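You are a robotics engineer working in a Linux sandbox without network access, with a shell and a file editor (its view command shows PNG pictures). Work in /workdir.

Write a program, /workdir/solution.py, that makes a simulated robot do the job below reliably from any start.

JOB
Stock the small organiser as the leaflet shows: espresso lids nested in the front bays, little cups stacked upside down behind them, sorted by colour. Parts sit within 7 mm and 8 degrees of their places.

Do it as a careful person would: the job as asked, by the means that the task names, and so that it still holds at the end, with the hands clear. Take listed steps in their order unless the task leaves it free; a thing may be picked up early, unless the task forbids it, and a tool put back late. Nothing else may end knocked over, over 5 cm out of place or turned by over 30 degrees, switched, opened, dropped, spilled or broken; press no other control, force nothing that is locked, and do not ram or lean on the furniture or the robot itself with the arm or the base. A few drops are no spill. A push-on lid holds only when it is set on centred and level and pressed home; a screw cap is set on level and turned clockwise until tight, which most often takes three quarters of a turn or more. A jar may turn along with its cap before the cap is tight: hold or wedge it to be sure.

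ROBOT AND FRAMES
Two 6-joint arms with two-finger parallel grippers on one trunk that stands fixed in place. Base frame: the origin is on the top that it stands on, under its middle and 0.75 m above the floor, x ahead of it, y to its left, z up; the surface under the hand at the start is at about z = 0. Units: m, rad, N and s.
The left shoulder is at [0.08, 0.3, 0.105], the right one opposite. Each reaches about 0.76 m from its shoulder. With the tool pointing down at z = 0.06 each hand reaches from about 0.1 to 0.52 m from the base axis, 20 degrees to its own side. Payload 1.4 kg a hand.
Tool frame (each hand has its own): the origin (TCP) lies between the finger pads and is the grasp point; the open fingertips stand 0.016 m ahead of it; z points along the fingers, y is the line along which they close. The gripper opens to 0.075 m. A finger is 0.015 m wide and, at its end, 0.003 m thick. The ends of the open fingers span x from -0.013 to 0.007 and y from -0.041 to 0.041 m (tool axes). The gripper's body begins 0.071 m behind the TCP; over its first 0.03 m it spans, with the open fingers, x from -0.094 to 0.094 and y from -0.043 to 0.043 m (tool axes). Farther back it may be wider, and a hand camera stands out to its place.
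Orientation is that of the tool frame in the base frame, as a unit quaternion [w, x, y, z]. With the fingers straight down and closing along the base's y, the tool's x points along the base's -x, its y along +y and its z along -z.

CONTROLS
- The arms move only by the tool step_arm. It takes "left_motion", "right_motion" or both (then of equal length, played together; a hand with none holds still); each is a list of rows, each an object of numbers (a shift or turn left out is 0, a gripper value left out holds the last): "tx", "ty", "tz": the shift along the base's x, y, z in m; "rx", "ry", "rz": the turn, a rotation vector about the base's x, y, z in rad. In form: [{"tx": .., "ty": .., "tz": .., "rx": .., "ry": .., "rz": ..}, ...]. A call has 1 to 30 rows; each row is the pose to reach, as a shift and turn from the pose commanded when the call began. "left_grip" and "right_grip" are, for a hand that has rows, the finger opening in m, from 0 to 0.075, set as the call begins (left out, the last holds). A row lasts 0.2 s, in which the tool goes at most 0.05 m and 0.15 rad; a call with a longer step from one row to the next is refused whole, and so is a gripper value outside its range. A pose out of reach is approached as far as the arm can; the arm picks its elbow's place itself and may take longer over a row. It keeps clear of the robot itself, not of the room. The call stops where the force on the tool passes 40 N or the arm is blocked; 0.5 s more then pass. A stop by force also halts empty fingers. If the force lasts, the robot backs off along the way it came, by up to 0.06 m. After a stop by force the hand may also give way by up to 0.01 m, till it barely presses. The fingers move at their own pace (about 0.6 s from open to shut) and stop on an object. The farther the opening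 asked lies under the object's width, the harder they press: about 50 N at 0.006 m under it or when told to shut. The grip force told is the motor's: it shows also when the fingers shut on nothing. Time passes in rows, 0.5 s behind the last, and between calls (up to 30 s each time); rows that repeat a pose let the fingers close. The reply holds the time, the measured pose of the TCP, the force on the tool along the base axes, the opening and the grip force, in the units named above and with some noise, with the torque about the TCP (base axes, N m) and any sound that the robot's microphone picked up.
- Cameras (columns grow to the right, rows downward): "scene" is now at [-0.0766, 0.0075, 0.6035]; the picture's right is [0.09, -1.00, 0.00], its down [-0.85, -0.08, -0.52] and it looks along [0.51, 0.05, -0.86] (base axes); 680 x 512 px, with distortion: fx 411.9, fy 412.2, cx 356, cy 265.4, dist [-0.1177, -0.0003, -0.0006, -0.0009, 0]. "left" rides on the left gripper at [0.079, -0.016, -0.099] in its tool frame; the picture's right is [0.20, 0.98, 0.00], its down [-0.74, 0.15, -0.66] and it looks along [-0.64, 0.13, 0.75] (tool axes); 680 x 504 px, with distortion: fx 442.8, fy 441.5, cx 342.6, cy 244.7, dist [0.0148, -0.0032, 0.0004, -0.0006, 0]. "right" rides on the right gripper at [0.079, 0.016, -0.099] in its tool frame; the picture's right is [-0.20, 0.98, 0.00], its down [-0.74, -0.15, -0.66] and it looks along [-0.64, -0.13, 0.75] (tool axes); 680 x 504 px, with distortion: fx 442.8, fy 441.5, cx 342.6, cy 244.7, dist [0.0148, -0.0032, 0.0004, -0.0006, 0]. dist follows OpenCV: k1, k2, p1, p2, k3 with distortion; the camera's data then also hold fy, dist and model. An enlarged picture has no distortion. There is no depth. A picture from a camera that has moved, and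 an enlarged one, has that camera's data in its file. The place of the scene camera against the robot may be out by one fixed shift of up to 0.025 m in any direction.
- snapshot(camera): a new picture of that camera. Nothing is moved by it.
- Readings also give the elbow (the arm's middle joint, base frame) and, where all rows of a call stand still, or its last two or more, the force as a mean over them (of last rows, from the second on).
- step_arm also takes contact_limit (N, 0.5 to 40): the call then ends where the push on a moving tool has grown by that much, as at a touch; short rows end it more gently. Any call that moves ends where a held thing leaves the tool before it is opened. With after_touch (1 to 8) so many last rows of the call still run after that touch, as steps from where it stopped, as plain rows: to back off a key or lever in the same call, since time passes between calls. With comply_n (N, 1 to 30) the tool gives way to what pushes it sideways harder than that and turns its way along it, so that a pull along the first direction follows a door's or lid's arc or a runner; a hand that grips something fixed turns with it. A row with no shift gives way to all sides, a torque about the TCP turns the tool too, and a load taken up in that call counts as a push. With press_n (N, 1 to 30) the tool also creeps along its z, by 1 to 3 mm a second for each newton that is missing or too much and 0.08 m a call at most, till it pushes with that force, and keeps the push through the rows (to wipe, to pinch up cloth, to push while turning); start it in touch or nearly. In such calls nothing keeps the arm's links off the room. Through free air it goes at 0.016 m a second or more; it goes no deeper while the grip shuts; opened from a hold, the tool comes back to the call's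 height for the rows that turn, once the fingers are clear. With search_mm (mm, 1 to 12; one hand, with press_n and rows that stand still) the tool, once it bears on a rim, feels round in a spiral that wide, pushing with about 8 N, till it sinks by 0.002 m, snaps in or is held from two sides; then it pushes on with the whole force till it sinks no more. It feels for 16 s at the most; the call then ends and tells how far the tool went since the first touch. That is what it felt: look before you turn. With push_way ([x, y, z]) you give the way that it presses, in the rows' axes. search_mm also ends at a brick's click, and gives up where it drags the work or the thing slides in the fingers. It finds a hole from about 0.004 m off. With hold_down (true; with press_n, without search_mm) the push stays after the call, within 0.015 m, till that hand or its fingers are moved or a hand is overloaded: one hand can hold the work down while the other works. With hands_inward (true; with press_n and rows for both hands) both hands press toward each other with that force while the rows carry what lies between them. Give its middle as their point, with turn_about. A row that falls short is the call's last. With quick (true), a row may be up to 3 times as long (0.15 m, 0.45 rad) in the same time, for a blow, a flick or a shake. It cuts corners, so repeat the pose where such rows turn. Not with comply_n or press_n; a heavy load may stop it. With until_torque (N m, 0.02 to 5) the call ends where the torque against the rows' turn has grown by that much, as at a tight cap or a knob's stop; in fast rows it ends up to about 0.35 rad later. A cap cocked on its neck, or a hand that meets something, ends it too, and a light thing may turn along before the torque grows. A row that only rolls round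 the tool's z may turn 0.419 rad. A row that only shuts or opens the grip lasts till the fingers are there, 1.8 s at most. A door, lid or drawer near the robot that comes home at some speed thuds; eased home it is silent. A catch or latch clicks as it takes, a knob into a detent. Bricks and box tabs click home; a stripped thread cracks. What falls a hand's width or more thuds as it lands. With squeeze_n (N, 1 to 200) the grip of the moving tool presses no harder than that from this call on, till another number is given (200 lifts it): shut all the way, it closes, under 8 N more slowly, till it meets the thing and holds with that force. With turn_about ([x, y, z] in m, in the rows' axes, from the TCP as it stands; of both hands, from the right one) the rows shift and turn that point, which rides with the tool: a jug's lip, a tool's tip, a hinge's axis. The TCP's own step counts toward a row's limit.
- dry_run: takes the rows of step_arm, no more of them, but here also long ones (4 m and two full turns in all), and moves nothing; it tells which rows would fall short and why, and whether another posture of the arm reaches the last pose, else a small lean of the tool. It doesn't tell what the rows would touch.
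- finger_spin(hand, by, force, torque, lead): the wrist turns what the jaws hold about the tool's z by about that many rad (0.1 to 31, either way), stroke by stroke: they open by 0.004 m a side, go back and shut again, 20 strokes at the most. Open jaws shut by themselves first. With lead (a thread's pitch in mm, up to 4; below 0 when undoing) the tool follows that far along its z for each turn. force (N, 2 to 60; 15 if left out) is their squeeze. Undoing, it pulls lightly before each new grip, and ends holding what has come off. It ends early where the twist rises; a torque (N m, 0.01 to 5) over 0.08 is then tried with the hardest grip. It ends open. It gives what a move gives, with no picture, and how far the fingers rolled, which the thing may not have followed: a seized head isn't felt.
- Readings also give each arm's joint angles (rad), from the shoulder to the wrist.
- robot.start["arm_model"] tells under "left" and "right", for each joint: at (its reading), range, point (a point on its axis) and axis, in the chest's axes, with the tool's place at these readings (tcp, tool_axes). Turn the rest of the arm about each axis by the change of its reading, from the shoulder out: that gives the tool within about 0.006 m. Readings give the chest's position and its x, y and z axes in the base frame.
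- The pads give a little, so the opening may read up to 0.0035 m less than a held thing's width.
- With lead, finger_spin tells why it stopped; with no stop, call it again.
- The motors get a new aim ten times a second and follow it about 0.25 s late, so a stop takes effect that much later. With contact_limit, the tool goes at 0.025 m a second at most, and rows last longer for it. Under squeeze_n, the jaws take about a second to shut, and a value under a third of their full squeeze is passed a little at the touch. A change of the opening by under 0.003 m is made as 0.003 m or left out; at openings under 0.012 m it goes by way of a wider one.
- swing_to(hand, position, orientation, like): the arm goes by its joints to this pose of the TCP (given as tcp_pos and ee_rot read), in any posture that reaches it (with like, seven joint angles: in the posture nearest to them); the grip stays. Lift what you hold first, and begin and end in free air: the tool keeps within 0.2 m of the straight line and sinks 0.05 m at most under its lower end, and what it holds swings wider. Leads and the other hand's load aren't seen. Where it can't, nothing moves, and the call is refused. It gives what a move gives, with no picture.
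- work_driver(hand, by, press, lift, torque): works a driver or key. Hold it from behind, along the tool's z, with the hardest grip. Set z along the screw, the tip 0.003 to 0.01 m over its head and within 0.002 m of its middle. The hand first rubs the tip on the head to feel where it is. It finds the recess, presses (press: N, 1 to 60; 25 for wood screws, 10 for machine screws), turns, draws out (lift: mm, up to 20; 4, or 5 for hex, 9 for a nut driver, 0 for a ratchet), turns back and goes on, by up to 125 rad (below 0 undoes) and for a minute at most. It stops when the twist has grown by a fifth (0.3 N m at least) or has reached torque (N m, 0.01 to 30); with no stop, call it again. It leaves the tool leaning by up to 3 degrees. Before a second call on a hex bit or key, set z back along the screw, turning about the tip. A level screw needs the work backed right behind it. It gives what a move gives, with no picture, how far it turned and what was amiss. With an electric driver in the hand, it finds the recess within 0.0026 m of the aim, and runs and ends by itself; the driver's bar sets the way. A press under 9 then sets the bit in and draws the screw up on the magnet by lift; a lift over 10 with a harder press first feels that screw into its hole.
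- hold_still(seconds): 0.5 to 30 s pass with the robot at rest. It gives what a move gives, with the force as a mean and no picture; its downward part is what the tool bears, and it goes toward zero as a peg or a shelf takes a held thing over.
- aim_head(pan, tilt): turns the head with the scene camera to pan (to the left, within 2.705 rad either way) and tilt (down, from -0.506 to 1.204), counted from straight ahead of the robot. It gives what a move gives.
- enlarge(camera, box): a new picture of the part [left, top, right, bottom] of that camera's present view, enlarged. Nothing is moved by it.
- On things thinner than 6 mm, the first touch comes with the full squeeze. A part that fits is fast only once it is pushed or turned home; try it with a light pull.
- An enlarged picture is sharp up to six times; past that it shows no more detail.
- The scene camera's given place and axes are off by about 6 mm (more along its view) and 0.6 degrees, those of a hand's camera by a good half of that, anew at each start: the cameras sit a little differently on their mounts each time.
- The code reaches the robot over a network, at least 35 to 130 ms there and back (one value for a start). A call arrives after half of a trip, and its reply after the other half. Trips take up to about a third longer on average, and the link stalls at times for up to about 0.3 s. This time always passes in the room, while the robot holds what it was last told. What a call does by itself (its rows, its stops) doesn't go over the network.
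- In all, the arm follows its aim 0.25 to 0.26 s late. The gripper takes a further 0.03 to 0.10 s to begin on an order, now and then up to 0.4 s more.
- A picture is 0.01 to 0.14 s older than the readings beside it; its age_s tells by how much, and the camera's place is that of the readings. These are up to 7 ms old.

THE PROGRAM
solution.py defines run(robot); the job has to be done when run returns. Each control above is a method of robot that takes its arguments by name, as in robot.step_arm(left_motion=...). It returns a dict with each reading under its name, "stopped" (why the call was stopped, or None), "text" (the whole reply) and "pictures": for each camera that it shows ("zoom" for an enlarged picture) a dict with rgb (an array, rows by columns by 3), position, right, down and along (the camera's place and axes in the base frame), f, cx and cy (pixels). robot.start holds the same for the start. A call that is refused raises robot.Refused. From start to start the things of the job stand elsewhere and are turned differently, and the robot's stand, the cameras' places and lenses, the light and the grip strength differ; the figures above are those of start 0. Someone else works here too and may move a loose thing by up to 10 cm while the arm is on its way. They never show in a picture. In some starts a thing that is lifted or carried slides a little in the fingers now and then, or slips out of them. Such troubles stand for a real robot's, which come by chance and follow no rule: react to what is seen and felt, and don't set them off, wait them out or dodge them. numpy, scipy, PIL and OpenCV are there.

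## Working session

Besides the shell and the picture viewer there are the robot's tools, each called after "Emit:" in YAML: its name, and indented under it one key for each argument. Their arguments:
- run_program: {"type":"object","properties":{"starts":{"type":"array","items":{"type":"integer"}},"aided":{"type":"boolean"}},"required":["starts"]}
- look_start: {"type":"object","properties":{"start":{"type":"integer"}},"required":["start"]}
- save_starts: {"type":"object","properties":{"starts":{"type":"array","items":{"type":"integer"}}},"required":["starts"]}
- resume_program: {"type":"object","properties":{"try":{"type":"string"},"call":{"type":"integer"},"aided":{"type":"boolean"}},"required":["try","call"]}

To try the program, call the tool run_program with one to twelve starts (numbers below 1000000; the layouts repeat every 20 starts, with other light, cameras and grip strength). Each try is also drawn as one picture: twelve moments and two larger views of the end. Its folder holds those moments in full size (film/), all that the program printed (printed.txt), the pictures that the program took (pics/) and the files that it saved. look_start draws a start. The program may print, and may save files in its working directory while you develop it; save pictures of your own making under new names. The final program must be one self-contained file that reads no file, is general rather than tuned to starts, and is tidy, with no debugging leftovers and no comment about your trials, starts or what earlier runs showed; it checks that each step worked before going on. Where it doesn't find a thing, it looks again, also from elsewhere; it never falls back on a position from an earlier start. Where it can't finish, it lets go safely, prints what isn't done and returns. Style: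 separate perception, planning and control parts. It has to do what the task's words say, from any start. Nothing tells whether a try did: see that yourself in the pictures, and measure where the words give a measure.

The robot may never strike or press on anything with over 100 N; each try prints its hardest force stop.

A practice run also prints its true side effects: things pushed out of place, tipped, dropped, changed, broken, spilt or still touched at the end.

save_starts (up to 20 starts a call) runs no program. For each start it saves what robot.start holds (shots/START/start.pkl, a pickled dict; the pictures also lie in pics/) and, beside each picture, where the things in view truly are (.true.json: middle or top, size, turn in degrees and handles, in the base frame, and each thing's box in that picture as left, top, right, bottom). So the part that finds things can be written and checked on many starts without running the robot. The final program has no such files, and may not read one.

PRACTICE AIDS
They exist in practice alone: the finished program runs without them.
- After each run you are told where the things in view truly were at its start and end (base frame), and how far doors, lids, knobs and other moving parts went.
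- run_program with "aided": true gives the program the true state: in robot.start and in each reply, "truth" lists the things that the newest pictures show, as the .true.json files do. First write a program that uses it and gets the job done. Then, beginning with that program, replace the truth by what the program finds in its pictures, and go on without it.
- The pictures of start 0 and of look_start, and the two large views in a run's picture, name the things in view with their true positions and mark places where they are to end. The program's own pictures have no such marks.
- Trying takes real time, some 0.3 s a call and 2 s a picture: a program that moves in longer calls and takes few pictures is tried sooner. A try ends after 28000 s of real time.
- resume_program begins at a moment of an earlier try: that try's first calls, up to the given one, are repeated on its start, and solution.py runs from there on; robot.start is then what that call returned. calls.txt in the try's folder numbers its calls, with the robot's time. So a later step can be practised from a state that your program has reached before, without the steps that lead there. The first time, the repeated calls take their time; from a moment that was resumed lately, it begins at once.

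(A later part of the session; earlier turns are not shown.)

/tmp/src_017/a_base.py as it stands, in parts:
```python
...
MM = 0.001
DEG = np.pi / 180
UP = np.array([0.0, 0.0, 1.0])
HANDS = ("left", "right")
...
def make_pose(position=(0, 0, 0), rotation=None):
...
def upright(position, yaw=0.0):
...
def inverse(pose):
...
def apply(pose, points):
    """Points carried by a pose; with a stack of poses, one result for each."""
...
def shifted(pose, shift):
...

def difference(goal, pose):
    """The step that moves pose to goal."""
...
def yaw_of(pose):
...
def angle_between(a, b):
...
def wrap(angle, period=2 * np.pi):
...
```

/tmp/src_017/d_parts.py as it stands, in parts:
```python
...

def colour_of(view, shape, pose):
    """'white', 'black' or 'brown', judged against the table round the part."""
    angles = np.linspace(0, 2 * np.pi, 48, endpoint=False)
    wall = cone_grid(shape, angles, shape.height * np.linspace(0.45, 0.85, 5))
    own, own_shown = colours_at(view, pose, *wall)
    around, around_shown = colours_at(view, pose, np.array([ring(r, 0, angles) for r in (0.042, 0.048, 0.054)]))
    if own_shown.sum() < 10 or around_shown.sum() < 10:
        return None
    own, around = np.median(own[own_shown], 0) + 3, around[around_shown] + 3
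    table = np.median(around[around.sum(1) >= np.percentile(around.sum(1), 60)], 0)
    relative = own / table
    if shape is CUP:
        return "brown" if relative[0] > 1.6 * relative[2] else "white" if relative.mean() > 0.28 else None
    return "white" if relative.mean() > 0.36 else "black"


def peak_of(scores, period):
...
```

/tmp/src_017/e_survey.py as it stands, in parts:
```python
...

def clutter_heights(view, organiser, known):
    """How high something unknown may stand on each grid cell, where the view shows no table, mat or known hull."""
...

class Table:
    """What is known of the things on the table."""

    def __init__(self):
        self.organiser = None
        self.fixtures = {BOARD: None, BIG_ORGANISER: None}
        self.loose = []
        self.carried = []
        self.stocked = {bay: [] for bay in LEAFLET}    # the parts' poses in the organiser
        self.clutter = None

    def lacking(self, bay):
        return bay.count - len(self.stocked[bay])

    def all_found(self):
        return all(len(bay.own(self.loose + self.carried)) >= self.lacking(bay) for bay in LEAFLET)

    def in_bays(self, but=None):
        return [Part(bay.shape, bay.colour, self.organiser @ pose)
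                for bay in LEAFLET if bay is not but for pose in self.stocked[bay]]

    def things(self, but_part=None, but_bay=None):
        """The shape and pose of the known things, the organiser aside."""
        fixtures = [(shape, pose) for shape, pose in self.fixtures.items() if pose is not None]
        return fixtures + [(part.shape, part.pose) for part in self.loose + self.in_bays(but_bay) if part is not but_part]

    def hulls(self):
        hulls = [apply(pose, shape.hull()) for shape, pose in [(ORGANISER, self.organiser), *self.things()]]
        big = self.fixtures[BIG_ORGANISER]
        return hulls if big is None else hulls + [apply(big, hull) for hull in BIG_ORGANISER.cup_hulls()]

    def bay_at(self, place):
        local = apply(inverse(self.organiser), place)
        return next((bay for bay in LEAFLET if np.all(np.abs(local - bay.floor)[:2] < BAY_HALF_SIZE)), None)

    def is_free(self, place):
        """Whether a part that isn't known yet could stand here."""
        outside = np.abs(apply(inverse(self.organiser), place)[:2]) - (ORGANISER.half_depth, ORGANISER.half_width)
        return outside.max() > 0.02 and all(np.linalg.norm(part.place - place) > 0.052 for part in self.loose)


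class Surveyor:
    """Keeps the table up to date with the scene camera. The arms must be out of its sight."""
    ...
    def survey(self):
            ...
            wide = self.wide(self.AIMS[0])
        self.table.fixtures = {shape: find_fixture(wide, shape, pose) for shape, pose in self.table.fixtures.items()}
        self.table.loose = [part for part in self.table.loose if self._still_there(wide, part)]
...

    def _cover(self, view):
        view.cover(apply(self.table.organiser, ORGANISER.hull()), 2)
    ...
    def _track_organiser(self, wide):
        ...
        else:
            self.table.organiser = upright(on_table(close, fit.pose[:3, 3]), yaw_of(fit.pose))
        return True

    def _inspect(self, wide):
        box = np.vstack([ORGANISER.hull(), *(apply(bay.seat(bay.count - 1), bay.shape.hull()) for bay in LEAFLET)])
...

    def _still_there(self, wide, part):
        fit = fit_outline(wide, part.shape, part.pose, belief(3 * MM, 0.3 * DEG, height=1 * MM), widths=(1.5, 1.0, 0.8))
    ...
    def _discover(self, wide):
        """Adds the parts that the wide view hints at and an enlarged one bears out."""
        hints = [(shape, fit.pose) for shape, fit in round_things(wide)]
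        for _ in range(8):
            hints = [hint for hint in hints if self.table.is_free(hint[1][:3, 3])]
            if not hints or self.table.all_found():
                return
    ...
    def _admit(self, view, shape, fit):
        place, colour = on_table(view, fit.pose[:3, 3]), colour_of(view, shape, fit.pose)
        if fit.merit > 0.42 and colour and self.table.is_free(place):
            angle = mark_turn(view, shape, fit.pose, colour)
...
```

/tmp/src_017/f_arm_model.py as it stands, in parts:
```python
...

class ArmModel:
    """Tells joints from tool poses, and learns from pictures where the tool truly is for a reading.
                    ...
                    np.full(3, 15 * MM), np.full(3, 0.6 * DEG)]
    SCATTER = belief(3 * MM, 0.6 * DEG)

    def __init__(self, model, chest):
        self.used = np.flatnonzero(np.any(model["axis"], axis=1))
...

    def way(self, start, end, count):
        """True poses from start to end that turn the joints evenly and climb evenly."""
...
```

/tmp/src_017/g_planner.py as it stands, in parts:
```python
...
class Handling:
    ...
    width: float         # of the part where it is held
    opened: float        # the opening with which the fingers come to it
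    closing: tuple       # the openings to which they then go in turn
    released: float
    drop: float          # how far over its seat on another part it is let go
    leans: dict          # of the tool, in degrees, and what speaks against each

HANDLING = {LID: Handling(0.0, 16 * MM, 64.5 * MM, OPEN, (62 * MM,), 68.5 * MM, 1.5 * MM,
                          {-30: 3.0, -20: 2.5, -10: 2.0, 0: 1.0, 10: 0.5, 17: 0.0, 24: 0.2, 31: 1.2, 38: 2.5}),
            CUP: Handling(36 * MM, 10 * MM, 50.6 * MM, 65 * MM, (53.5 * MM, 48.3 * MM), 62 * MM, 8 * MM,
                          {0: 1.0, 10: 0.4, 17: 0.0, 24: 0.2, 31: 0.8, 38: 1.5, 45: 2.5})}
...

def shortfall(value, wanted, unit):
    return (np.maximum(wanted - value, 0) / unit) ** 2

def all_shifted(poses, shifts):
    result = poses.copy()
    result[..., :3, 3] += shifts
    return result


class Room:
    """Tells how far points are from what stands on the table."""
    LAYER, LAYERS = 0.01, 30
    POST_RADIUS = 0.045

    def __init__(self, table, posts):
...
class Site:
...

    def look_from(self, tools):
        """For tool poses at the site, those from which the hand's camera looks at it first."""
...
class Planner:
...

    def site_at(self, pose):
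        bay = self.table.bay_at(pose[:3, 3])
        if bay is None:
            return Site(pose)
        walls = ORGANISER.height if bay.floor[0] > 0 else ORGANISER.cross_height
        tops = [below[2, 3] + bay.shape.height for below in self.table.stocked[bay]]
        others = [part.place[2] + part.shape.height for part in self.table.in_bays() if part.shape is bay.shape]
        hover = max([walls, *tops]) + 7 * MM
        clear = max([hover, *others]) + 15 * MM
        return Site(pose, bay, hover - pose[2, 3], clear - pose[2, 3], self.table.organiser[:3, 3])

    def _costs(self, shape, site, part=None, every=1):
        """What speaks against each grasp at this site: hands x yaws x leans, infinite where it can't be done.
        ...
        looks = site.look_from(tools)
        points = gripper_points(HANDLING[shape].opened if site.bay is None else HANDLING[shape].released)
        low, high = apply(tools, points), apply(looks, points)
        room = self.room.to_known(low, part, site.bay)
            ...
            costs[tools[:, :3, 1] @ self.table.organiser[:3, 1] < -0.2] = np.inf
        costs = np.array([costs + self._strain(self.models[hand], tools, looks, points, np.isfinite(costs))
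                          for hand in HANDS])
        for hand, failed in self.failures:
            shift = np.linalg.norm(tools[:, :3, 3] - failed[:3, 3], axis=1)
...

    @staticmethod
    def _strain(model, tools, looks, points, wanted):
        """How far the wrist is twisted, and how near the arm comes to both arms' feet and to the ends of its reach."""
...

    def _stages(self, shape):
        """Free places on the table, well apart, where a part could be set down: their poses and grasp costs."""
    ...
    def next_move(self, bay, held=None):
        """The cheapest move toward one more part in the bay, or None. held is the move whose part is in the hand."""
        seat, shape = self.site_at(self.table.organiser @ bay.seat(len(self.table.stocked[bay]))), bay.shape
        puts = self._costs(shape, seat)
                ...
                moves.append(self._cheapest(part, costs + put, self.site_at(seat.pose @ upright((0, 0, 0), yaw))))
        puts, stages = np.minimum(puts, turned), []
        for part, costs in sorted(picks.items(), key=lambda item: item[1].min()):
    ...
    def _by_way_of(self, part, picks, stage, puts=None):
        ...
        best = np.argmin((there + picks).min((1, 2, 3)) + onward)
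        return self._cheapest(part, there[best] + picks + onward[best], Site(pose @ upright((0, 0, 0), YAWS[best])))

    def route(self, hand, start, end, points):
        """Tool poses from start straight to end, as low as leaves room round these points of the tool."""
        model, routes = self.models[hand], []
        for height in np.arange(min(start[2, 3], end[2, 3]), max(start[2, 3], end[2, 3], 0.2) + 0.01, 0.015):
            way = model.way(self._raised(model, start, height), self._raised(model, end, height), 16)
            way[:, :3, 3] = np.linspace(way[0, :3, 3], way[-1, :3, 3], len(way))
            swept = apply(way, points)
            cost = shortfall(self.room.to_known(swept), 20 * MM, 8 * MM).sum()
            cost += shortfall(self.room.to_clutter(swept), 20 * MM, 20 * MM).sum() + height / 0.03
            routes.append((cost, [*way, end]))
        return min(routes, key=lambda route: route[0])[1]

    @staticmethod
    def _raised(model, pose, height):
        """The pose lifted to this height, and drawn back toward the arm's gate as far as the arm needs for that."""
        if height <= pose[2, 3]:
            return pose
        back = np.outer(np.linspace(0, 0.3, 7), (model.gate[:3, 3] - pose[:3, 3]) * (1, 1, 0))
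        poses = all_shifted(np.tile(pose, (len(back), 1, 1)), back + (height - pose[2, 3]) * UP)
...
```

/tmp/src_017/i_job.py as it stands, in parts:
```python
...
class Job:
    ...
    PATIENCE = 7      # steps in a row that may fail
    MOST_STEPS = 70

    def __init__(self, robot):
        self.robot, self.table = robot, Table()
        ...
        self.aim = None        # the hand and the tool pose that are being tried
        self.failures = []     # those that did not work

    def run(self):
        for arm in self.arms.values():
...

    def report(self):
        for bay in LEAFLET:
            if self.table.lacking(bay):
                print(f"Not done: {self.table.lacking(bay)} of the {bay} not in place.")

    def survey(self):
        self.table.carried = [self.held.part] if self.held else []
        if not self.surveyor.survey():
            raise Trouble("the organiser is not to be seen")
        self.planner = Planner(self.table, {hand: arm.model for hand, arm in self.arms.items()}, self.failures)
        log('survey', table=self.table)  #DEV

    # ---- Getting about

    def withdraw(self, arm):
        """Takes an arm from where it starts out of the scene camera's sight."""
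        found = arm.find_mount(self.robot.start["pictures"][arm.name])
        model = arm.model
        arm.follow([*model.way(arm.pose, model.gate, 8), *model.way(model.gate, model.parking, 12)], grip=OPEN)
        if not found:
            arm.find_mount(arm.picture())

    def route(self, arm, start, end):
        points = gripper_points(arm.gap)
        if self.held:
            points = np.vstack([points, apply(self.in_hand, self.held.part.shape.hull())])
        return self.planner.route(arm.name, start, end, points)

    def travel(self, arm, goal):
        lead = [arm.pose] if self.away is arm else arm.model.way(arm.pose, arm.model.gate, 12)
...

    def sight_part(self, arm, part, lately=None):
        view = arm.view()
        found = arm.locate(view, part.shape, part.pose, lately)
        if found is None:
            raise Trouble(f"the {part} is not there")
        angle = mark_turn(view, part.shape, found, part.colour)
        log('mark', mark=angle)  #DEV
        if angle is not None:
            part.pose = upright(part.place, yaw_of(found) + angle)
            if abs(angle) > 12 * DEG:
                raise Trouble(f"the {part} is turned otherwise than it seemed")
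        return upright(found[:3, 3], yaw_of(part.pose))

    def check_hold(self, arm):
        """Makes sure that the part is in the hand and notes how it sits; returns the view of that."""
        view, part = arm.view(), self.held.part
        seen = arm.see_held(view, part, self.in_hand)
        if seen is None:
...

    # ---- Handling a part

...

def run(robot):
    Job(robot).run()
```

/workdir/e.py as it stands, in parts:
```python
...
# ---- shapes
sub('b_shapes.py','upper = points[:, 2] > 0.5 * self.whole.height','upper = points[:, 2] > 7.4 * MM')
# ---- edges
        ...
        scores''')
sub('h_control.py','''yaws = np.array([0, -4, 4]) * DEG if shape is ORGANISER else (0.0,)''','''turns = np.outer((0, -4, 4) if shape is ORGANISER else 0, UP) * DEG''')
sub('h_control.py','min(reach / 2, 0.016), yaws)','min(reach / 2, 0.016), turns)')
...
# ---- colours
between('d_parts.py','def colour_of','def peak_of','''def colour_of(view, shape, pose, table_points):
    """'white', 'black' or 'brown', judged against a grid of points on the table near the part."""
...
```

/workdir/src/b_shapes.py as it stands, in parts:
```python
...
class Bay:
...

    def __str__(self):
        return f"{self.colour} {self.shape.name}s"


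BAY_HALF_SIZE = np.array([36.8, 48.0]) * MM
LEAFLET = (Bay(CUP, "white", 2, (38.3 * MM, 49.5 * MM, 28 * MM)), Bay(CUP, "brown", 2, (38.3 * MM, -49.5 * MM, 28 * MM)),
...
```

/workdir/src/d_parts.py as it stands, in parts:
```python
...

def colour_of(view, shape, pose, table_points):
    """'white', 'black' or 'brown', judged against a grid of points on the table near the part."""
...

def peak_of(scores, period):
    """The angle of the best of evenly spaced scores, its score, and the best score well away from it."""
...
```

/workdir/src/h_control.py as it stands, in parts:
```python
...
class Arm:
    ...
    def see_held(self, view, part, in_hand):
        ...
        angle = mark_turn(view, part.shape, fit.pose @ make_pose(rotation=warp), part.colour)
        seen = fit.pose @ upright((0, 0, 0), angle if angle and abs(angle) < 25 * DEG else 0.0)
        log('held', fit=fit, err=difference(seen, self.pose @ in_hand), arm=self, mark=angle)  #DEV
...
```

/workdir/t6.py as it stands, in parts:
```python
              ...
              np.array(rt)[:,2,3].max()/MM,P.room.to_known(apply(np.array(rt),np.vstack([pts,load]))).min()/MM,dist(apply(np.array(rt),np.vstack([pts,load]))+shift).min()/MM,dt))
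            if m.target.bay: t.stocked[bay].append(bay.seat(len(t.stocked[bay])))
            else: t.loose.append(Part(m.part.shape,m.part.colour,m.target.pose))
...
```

```bash
cd /workdir; cat > /tmp/e1.py <<'EOF'
from ed import *
# ---- base
sub('a_base.py','''def difference(goal, pose):''','''def spun(pose, angle):
    """The pose turned about its own z."""
    return pose @ upright((0, 0, 0), angle)


def difference(goal, pose):''')

# ---- parts and table
sub('e_survey.py','''    def __str__(self):
        return f"{self.colour} {self.shape.name} at''','''    def deviation(self, pose):
        """How far it lies from this pose, in shares of what the job allows."""
        relative = inverse(pose) @ self.pose
        angle = max(abs(wrap(yaw_of(relative), self.shape.period)), angle_between(relative[:3, 2], UP))
        return max(np.linalg.norm(relative[:3, 3]) / ALLOWED_SHIFT, angle / ALLOWED_TURN)

    def __str__(self):
        return f"{self.colour} {self.shape.name} at''')
sub('b_shapes.py','''BAY_HALF_SIZE =''','''ALLOWED_SHIFT, ALLOWED_TURN = 7 * MM, 8 * DEG
BAY_HALF_SIZE =''')
between('e_survey.py','class Table:','class Surveyor:','''class Table:
    """What is known of the things on the table."""

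    def __init__(self):
        self.organiser = None
        self.fixtures = {BOARD: None, BIG_ORGANISER: None}
        self.loose = []      # parts that are not known to be in their places, be they in a bay
        self.carried = []
        self.stocked = {bay: [] for bay in LEAFLET}
        self.clutter = None

    def lacking(self, bay):
        return bay.count - len(self.stocked[bay])

    def lost(self):
        """The bays for which too few parts are known."""
        return [bay for bay in LEAFLET if len(bay.own(self.loose + self.carried)) < self.lacking(bay)]

    def next_seat(self, bay):
        return self.organiser @ bay.seat(len(self.stocked[bay]))

    def bay_at(self, place):
        local = apply(inverse(self.organiser), place) * (1, 1, 0)
        if ORGANISER.distance(local) > 0:
            return None
        return min(LEAFLET, key=lambda bay: np.linalg.norm((local - bay.floor)[:2]))

    def loose_in(self, bay):
        """The loose parts in this bay; with None, those outside the organiser."""
        return [part for part in self.loose if self.bay_at(part.place) is bay]

    def in_bays(self, but=None):
        return [part for bay in LEAFLET if bay is not but for part in self.stocked[bay] + self.loose_in(bay)]

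    def move_organiser(self, pose):
        for part in self.in_bays():
            part.pose = pose @ inverse(self.organiser) @ part.pose
        self.organiser = pose

    def things(self, but_part=None, but_bay=None):
        """The shape and pose of the known things, the organiser aside."""
        fixtures = [(shape, pose) for shape, pose in self.fixtures.items() if pose is not None]
        parts = self.loose_in(None) + self.in_bays(but_bay)
        return fixtures + [(part.shape, part.pose) for part in parts if part is not but_part]

    def hulls(self):
        hulls = [apply(pose, shape.hull()) for shape, pose in [(ORGANISER, self.organiser), *self.things()]]
        big = self.fixtures[BIG_ORGANISER]
        return hulls if big is None else hulls + [apply(big, hull) for hull in BIG_ORGANISER.cup_hulls()]

    def hulls_before(self, part, eye):
        """The hulls of the things that may hide the part from this eye."""
        probes = np.array([part.place, part.place + 0.01 * (eye - part.place) * (1, 1, 0)]) + 5 * MM * UP
        hulls = []
        for shape, pose in [(ORGANISER, self.organiser), *self.things(part, self.bay_at(part.place))]:
            here, nearer = shape.distance(apply(inverse(pose), probes))
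            if 0 < nearer < here:
                hulls.append(apply(pose, shape.hull()))
        return hulls

    def is_free(self, place):
        """Whether a part that isn't known yet could stand here, outside the organiser."""
        outside = np.abs(apply(inverse(self.organiser), place)[:2]) - (ORGANISER.half_depth, ORGANISER.half_width)
        return outside.max() > 0.02 and all(np.linalg.norm(part.place - place) > 0.052 for part in self.loose)


''')

# ---- surveyor
between('e_survey.py','''        self.table.fixtures = {shape: find_fixture''','''    def _cover(''','''        self._look_over(wide)
        return True

    def _look_over(self, wide):
        table, close = self.table, self._close_up(wide)
        table.fixtures = {shape: find_fixture(wide, shape, pose) for shape, pose in table.fixtures.items()}
        inside = [measure_in_bay(close, part) for bay in LEAFLET for part in table.loose_in(bay)]
        table.loose = [part for part in table.loose_in(None) if self._still_there(wide, part)] + list(filter(None, inside))
        self._discover(self._cover(wide))
        for aim in self.AIMS[1:]:
            if table.lost():
                self._discover(self._cover(self.wide(aim)))
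        for bay in LEAFLET:
            if not table.loose_in(bay):
                self._check_stack(close, bay)
        table.clutter = clutter_heights(wide, table.organiser, table.hulls())

''')
sub('e_survey.py','''            self.table.organiser = upright(on_table(close, fit.pose[:3, 3]), yaw_of(fit.pose))''','''            self.table.move_organiser(upright(on_table(close, fit.pose[:3, 3]), yaw_of(fit.pose)))''')
between('e_survey.py','    def _inspect(','    def _still_there','''    def _close_up(self, wide):
        """An enlarged view of the bays, with its pose set so that it shows the organiser where the table has it."""
        organiser = self.table.organiser
        box = np.vstack([ORGANISER.hull(), *(apply(bay.seat(bay.count - 1), bay.shape.hull()) for bay in LEAFLET)])
        close = self.enlarged(wide, apply(organiser, box))
        fit = search_outline(close, ORGANISER, organiser, belief(3 * MM, 0.05 * DEG, 1.5 * DEG, 0.2 * MM), 4 * MM)
        log('insp', fit=fit, err=difference(fit.pose, organiser))  #DEV
        close.pose = organiser @ inverse(fit.pose) @ close.pose
        return close

    def _check_stack(self, close, bay):
        """If the stack's top is not as it was, a lost part has fallen on it, or else it counts as loose again."""
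        table, stack = self.table, self.table.stocked[bay]
        top = measure_in_bay(close, stack[-1]) if stack else None
        if top: log('top', bay=str(bay), dev=round(top.deviation(stack[-1].pose), 2))  #DEV
        if top and top.deviation(stack[-1].pose) < 0.45:
            return
        for kind in table.lost():
            if kind.shape is bay.shape or not stack:
                fallen = measure_in_bay(close, Part(kind.shape, kind.colour, table.next_seat(bay)), anyhow=True)
                if fallen:
                    table.loose.append(fallen)
                    return
        if stack:
            stack.pop()
            table.loose += [top] if top else []

''')
sub('e_survey.py','''        hints = [(shape, fit.pose) for shape, fit in round_things(wide)]
''','''        hints = [(shape, fit.pose) for shape, fit in round_things(wide)] if self.table.lost() else []
''')
sub('e_survey.py','if not hints or self.table.all_found():','if not hints or not self.table.lost():')
sub('e_survey.py','''        place, colour = on_table(view, fit.pose[:3, 3]), colour_of(view, shape, fit.pose)
''','''        place, colour = on_table(view, fit.pose[:3, 3]), colour_of(view, shape, fit.pose)
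''')
between('d_parts.py','def colour_of(','def peak_of','''def colour_of(view, shape, pose):
    """'white', 'black' or 'brown', judged against the table round the part."""
    angles = np.linspace(0, 2 * np.pi, 48, endpoint=False)
    own, own_shown = colours_at(view, pose, *cone_grid(shape, angles, shape.height * np.linspace(0.45, 0.85, 5)))
    around, around_shown = colours_at(view, pose, np.array([ring(r, 0, angles) for r in (0.042, 0.048, 0.054)]))
    if own_shown.sum() < 10 or around_shown.sum() < 10:
        return None
    own, around = np.median(own[own_shown], 0) + 3, around[around_shown] + 3
    table = np.median(around[around.sum(1) >= np.percentile(around.sum(1), 60)], 0)
    relative = own / table
    if shape is CUP:
        return "brown" if relative[0] > 1.6 * relative[2] else "white" if relative.mean() > 0.28 else None
    return "white" if relative.mean() > 0.36 else "black"


''')
sub('e_survey.py','''def clutter_heights(''','''def measure_in_bay(view, part, anyhow=False):
    """The part as the view shows it near its pose, or None. With anyhow it may lie anywhere in the bay, and aslant."""
    shape = part.shape
    if anyhow:
        slants = np.vstack([np.zeros(3), ring(20 * DEG, 0, np.arange(4) * np.pi / 2)])
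        fit = search_outline(view, CrownShape(shape), part.pose, belief(15 * MM, 8 * DEG, height=3 * MM), 25 * MM,
                             turns=slants, tries=8)
    else:
        tilt = 2 * DEG if shape is LID else 1 * DEG
        fit = search_outline(view, CrownShape(shape), part.pose, belief(4 * MM, tilt, height=1 * MM), 10 * MM)
    angle = mark_turn(view, shape, fit.pose, part.colour) if fit.support > 0.48 else None
    log('bay', fit=fit, err=difference(fit.pose, part.pose), mark=angle, part=str(part), anyhow=anyhow)  #DEV
    if fit.support <= 0.48 or anyhow and angle is None:
        return None
    pose = spun(fit.pose, angle or 0.0)
    if angle_between(pose[:3, 2], UP) < 7 * DEG:
        pose = upright(apply(pose, shape.height * UP) - shape.height * UP, yaw_of(pose))
    return Part(shape, part.colour, pose)


def clutter_heights(''')
EOF
python /tmp/e1.py; diff <(sed -n '/^def colour_of/,/^def peak_of/p' /tmp/src_017/d_parts.py) <(sed -n '/^def colour_of/,/^def peak_of/p' src/d_parts.py)
cat > t31.py <<'EOF'
from dev import *
np.set_printoptions(precision=1)
D=pickle.load(open('insp.pkl','rb')); R={}; last={}
class S(Surveyor):
    def enlarged(s,w,p): return w
for d,k,pic,pose,org,st in D:
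    t=Table(); t.organiser=org; close=S(None,t)._close_up(View(pic,pose))
    for b,bay in enumerate(LEAFLET):
        if not st[b]:
            for sh in (LID,CUP):
                if len(st[0])==2:
                    f=measure_in_bay(close,Part(sh,'white',org@bay.seat(0)),True)
                    if f: print('FALSE',d,k,bay,sh.name)
            continue
        _,p,yaw,tilt=st[b][-1]; n=len(st[b]); seat=org@bay.seat(n-1)
        key=d,b,n
        m=measure_in_bay(close,last.get(key) or Part(bay.shape,bay.colour,seat))
        if m is None: print('NONE',d,k,bay); continue
        if key in last: R.setdefault((str(bay),'again'),[]).append([m.deviation(last[key].pose)*100]); continue
        last[key]=m
        mid=apply(inverse(org)@m.pose,(0,0,bay.shape.height/2))
        R.setdefault((str(bay),'first'),[]).append(np.r_[m.deviation(seat)*100,(mid-p)/MM,wrap(yaw_of(inverse(org)@m.pose)-yaw*DEG,bay.shape.period)/DEG])
        if (d,b,n-1) in last:
            m=measure_in_bay(close,last[d,b,n-1]); R.setdefault((str(bay),'below'),[]).append([999 if m is None else m.deviation(last[d,b,n-1].pose)*100])
for k,v in sorted(R.items()):
    a=np.array(v); print(k,len(a),'min',a.min(0),'med',np.median(a,0),'max',a.max(0), np.sort(a[:,0])[-4:])
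EOF
export OMP_NUM_THREADS=1; time python t31.py
```

```text
4,5c4
<     wall = cone_grid(shape, angles, shape.height * np.linspace(0.45, 0.85, 5))
<     own, own_shown = colours_at(view, pose, *wall)
---
>     own, own_shown = colours_at(view, pose, *cone_grid(shape, angles, shape.height * np.linspace(0.45, 0.85, 5)))
('black lids', 'again') 30 min [2.3] med [3.7] max [5.1] [4.8 4.9 4.9 5.1]
('black lids', 'below') 30 min [9.] med [43.5] max [150.] [ 56.3  95.4  96.6 150. ]
('black lids', 'first') 40 min [ 6.2 -1.5 -0.6 -1.6 -1. ] med [19.5 -0.3  0.2 -0.3 -1. ] max [137.5   0.8   1.7   0.8   1. ] [ 33.1  41.4  53.6 137.5]
('brown cups', 'again') 70 min [0.8] med [4.3] max [12.5] [12.5 12.5 12.5 12.5]
('brown cups', 'below') 10 min [93.2] med [117.6] max [146.7] [120.6 126.1 128.2 146.7]
('brown cups', 'first') 20 min [ 6.5 -1.3 -0.4 -0.6 -4. ] med [37.4 -0.   0.  -0.4 -2. ] max [61.8  0.8  0.5 -0.   1. ] [50.  50.  58.3 61.8]
('white cups', 'again') 90 min [0.3] med [5.3] max [37.5] [37.5 37.5 37.5 37.5]
('white cups', 'below') 10 min [109.] med [117.7] max [142.3] [123.4 129.4 133.4 142.3]
('white cups', 'first') 20 min [12.5 -0.8 -0.5 -1.1 -4. ] med [27.1  0.2 -0.1 -0.3 -1.5] max [52.   1.   0.4 -0.  -1. ] [38.9 45.3 49.6 52. ]
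('white lids', 'below') 20 min [25.1] med [43.1] max [93.5] [52.4 52.5 71.2 93.5]
('white lids', 'first') 30 min [ 6.4 -1.6 -1.2 -2.2 -2. ] med [22.8 -0.9 -0.3  0.2 -0.5] max [62.5  0.4  0.3  0.8  1. ] [35.3 36.  42.  62.5]
real	1m25.584s
user	1m24.577s
sys	0m0.956s
```

```bash
cd /workdir; cat > /tmp/e2.py <<'EOF'
from ed import *
sub('e_survey.py','''        if top and top.deviation(stack[-1].pose) < 0.45:
''','''        if top and np.linalg.norm(top.place - stack[-1].place) < 1.2 * MM and top.deviation(stack[-1].pose) < 0.5:
''')
# ---- arm model
sub('f_arm_model.py','''    def way(self, start''','''    def crowding(self, readings, points):
        """How much too near these points of the tool come to the arm's own foot, the other arm's and the mast."""
        points = apply(readings, points)
        plan, over_shoulder = points[..., :2], np.maximum(points[..., 2] - 0.14, 0)
        own = np.hypot(np.linalg.norm(plan - self.foot, axis=2), 0.6 * over_shoulder).min(1)
        other, mast = (np.linalg.norm(plan - post, axis=2).min(1) for post in (self.foot * (1, -1), 0))
        return shortfall(own, 72 * MM, 4 * MM) + shortfall(other, 155 * MM, 10 * MM) + shortfall(mast, 50 * MM, 5 * MM)

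    def way(self, start''')
between('g_planner.py','def shortfall(','def all_shifted','')
between('g_planner.py','def all_shifted','class Room','')
sub('f_arm_model.py','''class ArmModel:''','''def all_shifted(poses, shifts):
    result = poses.copy()
    result[..., :3, 3] += shifts
    return result


def shortfall(value, wanted, unit):
    return (np.maximum(wanted - value, 0) / unit) ** 2


class ArmModel:''')
# ---- planner
between('g_planner.py','    def site_at(','    def _costs','''    def site_at(self, pose):
        bay = self.table.bay_at(pose[:3, 3])
        if bay is None:
            return Site(pose)
        walls = ORGANISER.height if bay.floor[0] > 0 else ORGANISER.cross_height
        tops = [part.place[2] + part.shape.height for part in self.table.stocked[bay]]
        others = [part.place[2] + part.shape.height for part in self.table.in_bays() if part.shape is bay.shape]
        hover = max(max([walls, *tops]) + 7 * MM, pose[2, 3] + HOVER)
        clear = max([hover, *others]) + 15 * MM
        return Site(pose, bay, hover - pose[2, 3], clear - pose[2, 3], self.table.organiser[:3, 3])

''')
sub('g_planner.py','''        points = gripper_points(HANDLING[shape].opened if site.bay is None else HANDLING[shape].released)
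''','''        points = gripper_points(site.opening(shape))
''')
sub('g_planner.py','''    def look_from(self, tools):''','''    def opening(self, shape):
        """Of the fingers, as they come to a part here or leave it."""
        return HANDLING[shape].opened if self.bay is None else HANDLING[shape].opened_in_bay

    def look_from(self, tools):''')
sub('g_planner.py','''    opened: float        # the opening with which the fingers come to it
    closing: tuple       # the openings to which they then go in turn
    released: float
''','''    opened: float        # the opening with which the fingers come to it
    opened_in_bay: float
    closing: tuple       # the openings to which they then go in turn
''')
sub('g_planner.py','OPEN, (62 * MM,), 68.5 * MM, 1.5 * MM','OPEN, 68.5 * MM, (62 * MM,), 1.5 * MM')
sub('g_planner.py','65 * MM, (53.5 * MM, 48.3 * MM), 62 * MM, 8 * MM','65 * MM, 62 * MM, (53.5 * MM, 48.3 * MM), 8 * MM')
sub('g_planner.py','''        costs = np.array([costs + self._strain(self.models[hand], tools, looks, points, np.isfinite(costs))
                          for hand in HANDS])
''','''        poses = np.array([tools, looks, all_shifted(tools, site.clear * UP)])
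        costs = np.array([costs + self._strain(self.models[hand], poses, points, np.isfinite(costs)) for hand in HANDS])
''')
between('g_planner.py','    def _strain(','    def _stages','''    def _strain(model, poses, points, wanted):
        """How far the wrist is twisted, and how near the arm comes to the robot and to the ends of its reach.

        poses holds three for each grasp: at the site, where the camera looks first, and clear above the site.
        """
        strain, poses = np.full(len(wanted), np.inf), poses[:, wanted]
        if wanted.any() and np.linalg.norm(poses[0, 0, :2, 3] - model.foot) < 0.7:
            poses[2] = all_shifted(poses[2], ring(12 * MM, 0, model.heading(poses[2, :, :3, 3])))
            readings, joints, reached = model.solve(poses.reshape(-1, 4, 4), margin=0.06)
            spare = np.minimum(joints - model.limits[:, 0], model.limits[:, 1] - joints)
            costs = shortfall(spare, 0.25, 0.2).sum(1) + shortfall(joints[:, model.ELBOW], 0.8, 0.12)
            costs += 0.3 * ((joints - model.rest)[:, 4:] ** 2).sum(1) + model.crowding(readings, points)
            costs += shortfall(0.42, np.linalg.norm(readings[:, :2, 3] - model.foot, axis=1), 0.08)
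            strain[wanted] = np.where(reached, costs, np.inf).reshape(3, -1).max(0)
        return strain

''')
sub('f_arm_model.py','''    SCATTER = belief(3 * MM, 0.6 * DEG)
''','''    SCATTER = belief(3 * MM, 0.6 * DEG)
    ELBOW = 2    # the joint that reads 0 with the arm stretched out
''')
between('g_planner.py','''        seat, shape = self.site_at(self.table.organiser @''','''        puts, stages =''','''        seat, shape, in_the_way = self.table.next_seat(bay), bay.shape, self.table.loose_in(bay)
        if held is None:
            parts = bay.own(in_the_way or self.table.loose)
            picks = {part: self._costs(shape, self.site_at(part.pose), part) for part in parts}
        elif in_the_way or not bay.own([held.part]):
            return self.setting_down(held)
        else:
            picks = {held.part: self._only(held)}
        puts = self._costs(shape, self.site_at(seat))
        turned = np.roll(puts, -round(shape.period / YAWS[1]), axis=1)
        moves = [self._cheapest(part, costs + put, self.site_at(spun(seat, angle)))
                 for part, costs in picks.items() for put, angle in ((puts, 0.0), (turned, shape.period))]
''')
sub('g_planner.py','Site(pose @ upright((0, 0, 0), YAWS[best]))','Site(spun(pose, YAWS[best]))')
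between('g_planner.py','    def route(','    @staticmethod\n    def _raised','''    def route(self, hand, start, end, points):
        """Tool poses from start to end, as straight and as low as leaves room round these points of the tool."""
        model, routes = self.models[hand], []
        bow = np.outer(np.sin(np.linspace(0, np.pi, 16)), (1, 0, 0))
        for height in np.arange(min(start[2, 3], end[2, 3]), max(start[2, 3], end[2, 3], 0.2) + 0.01, 0.015):
            straight = model.way(self._raised(model, start, height), self._raised(model, end, height), len(bow))
            straight[:, :3, 3] = np.linspace(straight[0, :3, 3], straight[-1, :3, 3], len(bow))
            for bulge in (0.0, 0.04, 0.08):
                way = all_shifted(straight, bulge * bow)
                swept, crowding = apply(way, points), model.crowding(model.solve(way)[0], points).sum()
                cost = shortfall(self.room.to_known(swept), 20 * MM, 8 * MM).sum() + crowding
                cost += shortfall(self.room.to_clutter(swept), 20 * MM, 20 * MM).sum() + (height + bulge) / 0.03
                routes.append((cost, [*way, end]))
                if crowding == 0:
                    break
        return min(routes, key=lambda route: route[0])[1]

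''')
# ---- control
sub('h_control.py','seen = fit.pose @ upright((0, 0, 0), angle if angle and abs(angle) < 25 * DEG else 0.0)','seen = spun(fit.pose, angle if angle and abs(angle) < 40 * DEG else 0.0)')
# ---- job
sub('i_job.py','''    MOST_STEPS = 70
''','''    MOST_STEPS = 70
    DEMANDS = (0.8, 0.9, 1.0, 1.0, 1.0, np.inf)    # on a part in its bay, by how often it has been found wanting
''')
sub('i_job.py','''        self.failures = []     # those that did not work
''','''        self.failures = []     # those that did not work
        self.faults = dict.fromkeys(LEAFLET, 0)
''')
between('i_job.py','    def report(','    # ---- Getting about','''    def report(self):
        for bay in LEAFLET:
            placed = sum(part.deviation(self.table.organiser @ bay.seat(level)) < 1
                         for level, part in enumerate(self.table.stocked[bay]))
            if placed < bay.count:
                print(f"Not done: {bay.count - placed} of the {bay} not in place.")

    def survey(self):
        self.table.carried = [self.held.part] if self.held else []
        if not self.surveyor.survey():
            raise Trouble("the organiser is not to be seen")
        for bay in LEAFLET:
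            for part in bay.own(self.table.loose_in(bay)):
                self.judge(bay, part)
        self.planner = Planner(self.table, {hand: arm.model for hand, arm in self.arms.items()}, self.failures)
        log('survey', table=self.table)  #DEV

    def judge(self, bay, part):
        """Counts a part that lies in its bay as stocked if it sits well. Otherwise it will be taken up again."""
        log('judge', dev=round(part.deviation(self.table.next_seat(bay)), 2))  #DEV
        if part.deviation(self.table.next_seat(bay)) < self.DEMANDS[self.faults[bay]]:
            self.table.loose.remove(part)
            self.table.stocked[bay].append(part)
            self.faults[bay] = 0
        else:
            print(f"The {part} does not sit well.")
            self.faults[bay] += 1

''')
between('i_job.py','    def sight_part(','    def check_hold','''    def sight_part(self, arm, part, lately=None):
        view = arm.view()
        for hull in self.table.hulls_before(part, view.eye):
            view.cover(hull, 6)
        shape = part.shape if self.table.bay_at(part.place) is None else CrownShape(part.shape)
        found = arm.locate(view, shape, part.pose, lately)
        if found is None:
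            raise Trouble(f"the {part} is not there")
        angle = mark_turn(view, part.shape, found, part.colour)
        log('mark', mark=angle)  #DEV
        if angle is not None:
            part.pose = spun(part.pose, yaw_of(inverse(part.pose) @ found) + angle)
            if abs(angle) > 12 * DEG:
                raise Trouble(f"the {part} is turned otherwise than it seemed")
        return make_pose(found[:3, 3], part.pose[:3, :3])

''')
between('i_job.py','    # ---- Handling a part','def run(robot)','''    def has_slid(self, arm):
        """Whether the part is seen to sit otherwise in the hand than it did; if so, that is noted."""
        part = self.held.part
        seen = arm.see_held(arm.view(), part, self.in_hand)
        if seen is None:
            return False
        change = inverse(self.in_hand) @ seen
        if np.linalg.norm(change[:2, 3]) < 3.5 * MM and abs(yaw_of(change)) < 4 * DEG:
            return False
        self.in_hand = seen
        log('SLID', err=difference(change, np.eye(4)))  #DEV
        return True

    # ---- Handling a part

    def come_over(self, arm, site, tool, grip=None):
        """From where the camera looked at the site, to just over this tool pose in it."""
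        hover = shifted(tool, site.hover * UP)
        if site.bay is None:
            arm.follow([hover], grip=grip)
        else:
            arm.follow([shifted(tool, site.clear * UP), hover], 0.015, grip)
        arm.settle(hover)
        self.way_out = hover[2, 3]

    def pick(self, move):
        arm, part, site = self.arms[move.hand], move.part, self.planner.site_at(move.part.pose)
        self.aim = move.hand, part.pose @ move.grasp
        self.travel(arm, site.look_from(part.pose @ move.grasp))
        pose = self.sight_part(arm, part)
        self.come_over(arm, site, pose @ move.grasp, site.opening(part.shape))
        pose = self.sight_part(arm, part, pose)
        on_stack = site.bay is not None and len(self.table.stocked[site.bay]) > 0
        arm.descend(shifted(pose @ move.grasp, on_stack * 1.5 * MM * UP))
        if part.shape is LID and not on_stack:
            arm.step([(0, 0, -2 * MM, 0, 0, 0)])
        for opening in HANDLING[part.shape].closing:
            arm.grip(opening)
        log('grip', err=difference(pose @ move.grasp, arm.pose), arm=arm)  #DEV
        self.table.loose.remove(part)
        self.held, self.in_hand = move, inverse(arm.pose) @ pose
        self.rise(arm)
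        self.check_hold(arm)

    def tool_for(self, pose):
        return pose @ inverse(self.in_hand)

    def let_go(self, arm, site):
        part = self.held.part
        arm.grip(site.opening(part.shape))
        log('open', arm=arm)  #DEV
        self.held = None
        self.table.loose.append(Part(part.shape, part.colour, site.pose))
        self.rise(arm)

    def set_down(self, move):
        arm, site = self.arms[move.hand], move.target
        self.aim = move.hand, site.pose @ move.grasp
        self.travel(arm, shifted(self.tool_for(site.pose), site.hover * UP))
        self.check_hold(arm)
        self.way_out = arm.pose[2, 3]
        arm.descend(shifted(self.tool_for(site.pose), 1.5 * MM * UP))
        self.let_go(arm, site)

    def stock(self, move):
        arm, site, bay = self.arms[move.hand], move.target, move.target.bay
        drop = HANDLING[bay.shape].drop if self.table.stocked[bay] else 2.5 * MM
        seat = inverse(self.table.organiser) @ site.pose
        self.aim = move.hand, site.pose @ move.grasp
        self.travel(arm, site.look_from(self.tool_for(site.pose)))
        organiser = self.sight_organiser(arm, self.check_hold(arm))
        for _ in range(3):
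            self.rise(arm)
            self.come_over(arm, site, self.tool_for(organiser @ seat))
            organiser = self.sight_organiser(arm, self.check_hold(arm), organiser)
            tool = self.tool_for(organiser @ seat)
            arm.descend(shifted(tool, drop * UP))
            if not self.has_slid(arm):
                break
        self.let_go(arm, site)
        arm.follow([shifted(tool, site.clear * UP)], grip=OPEN)


''')
sub('/workdir/rec.py','table.all_found()','not table.lost()')
sub('/workdir/t6.py','t.stocked[bay].append(bay.seat(len(t.stocked[bay])))','t.stocked[bay].append(Part(bay.shape,bay.colour,t.next_seat(bay)))')
sub('/workdir/t6.py','.released','.opened_in_bay')
EOF
python /tmp/e2.py; ./build.sh; grep -n "released\|all_found" src/*
```

```text
1904 solution.py
```

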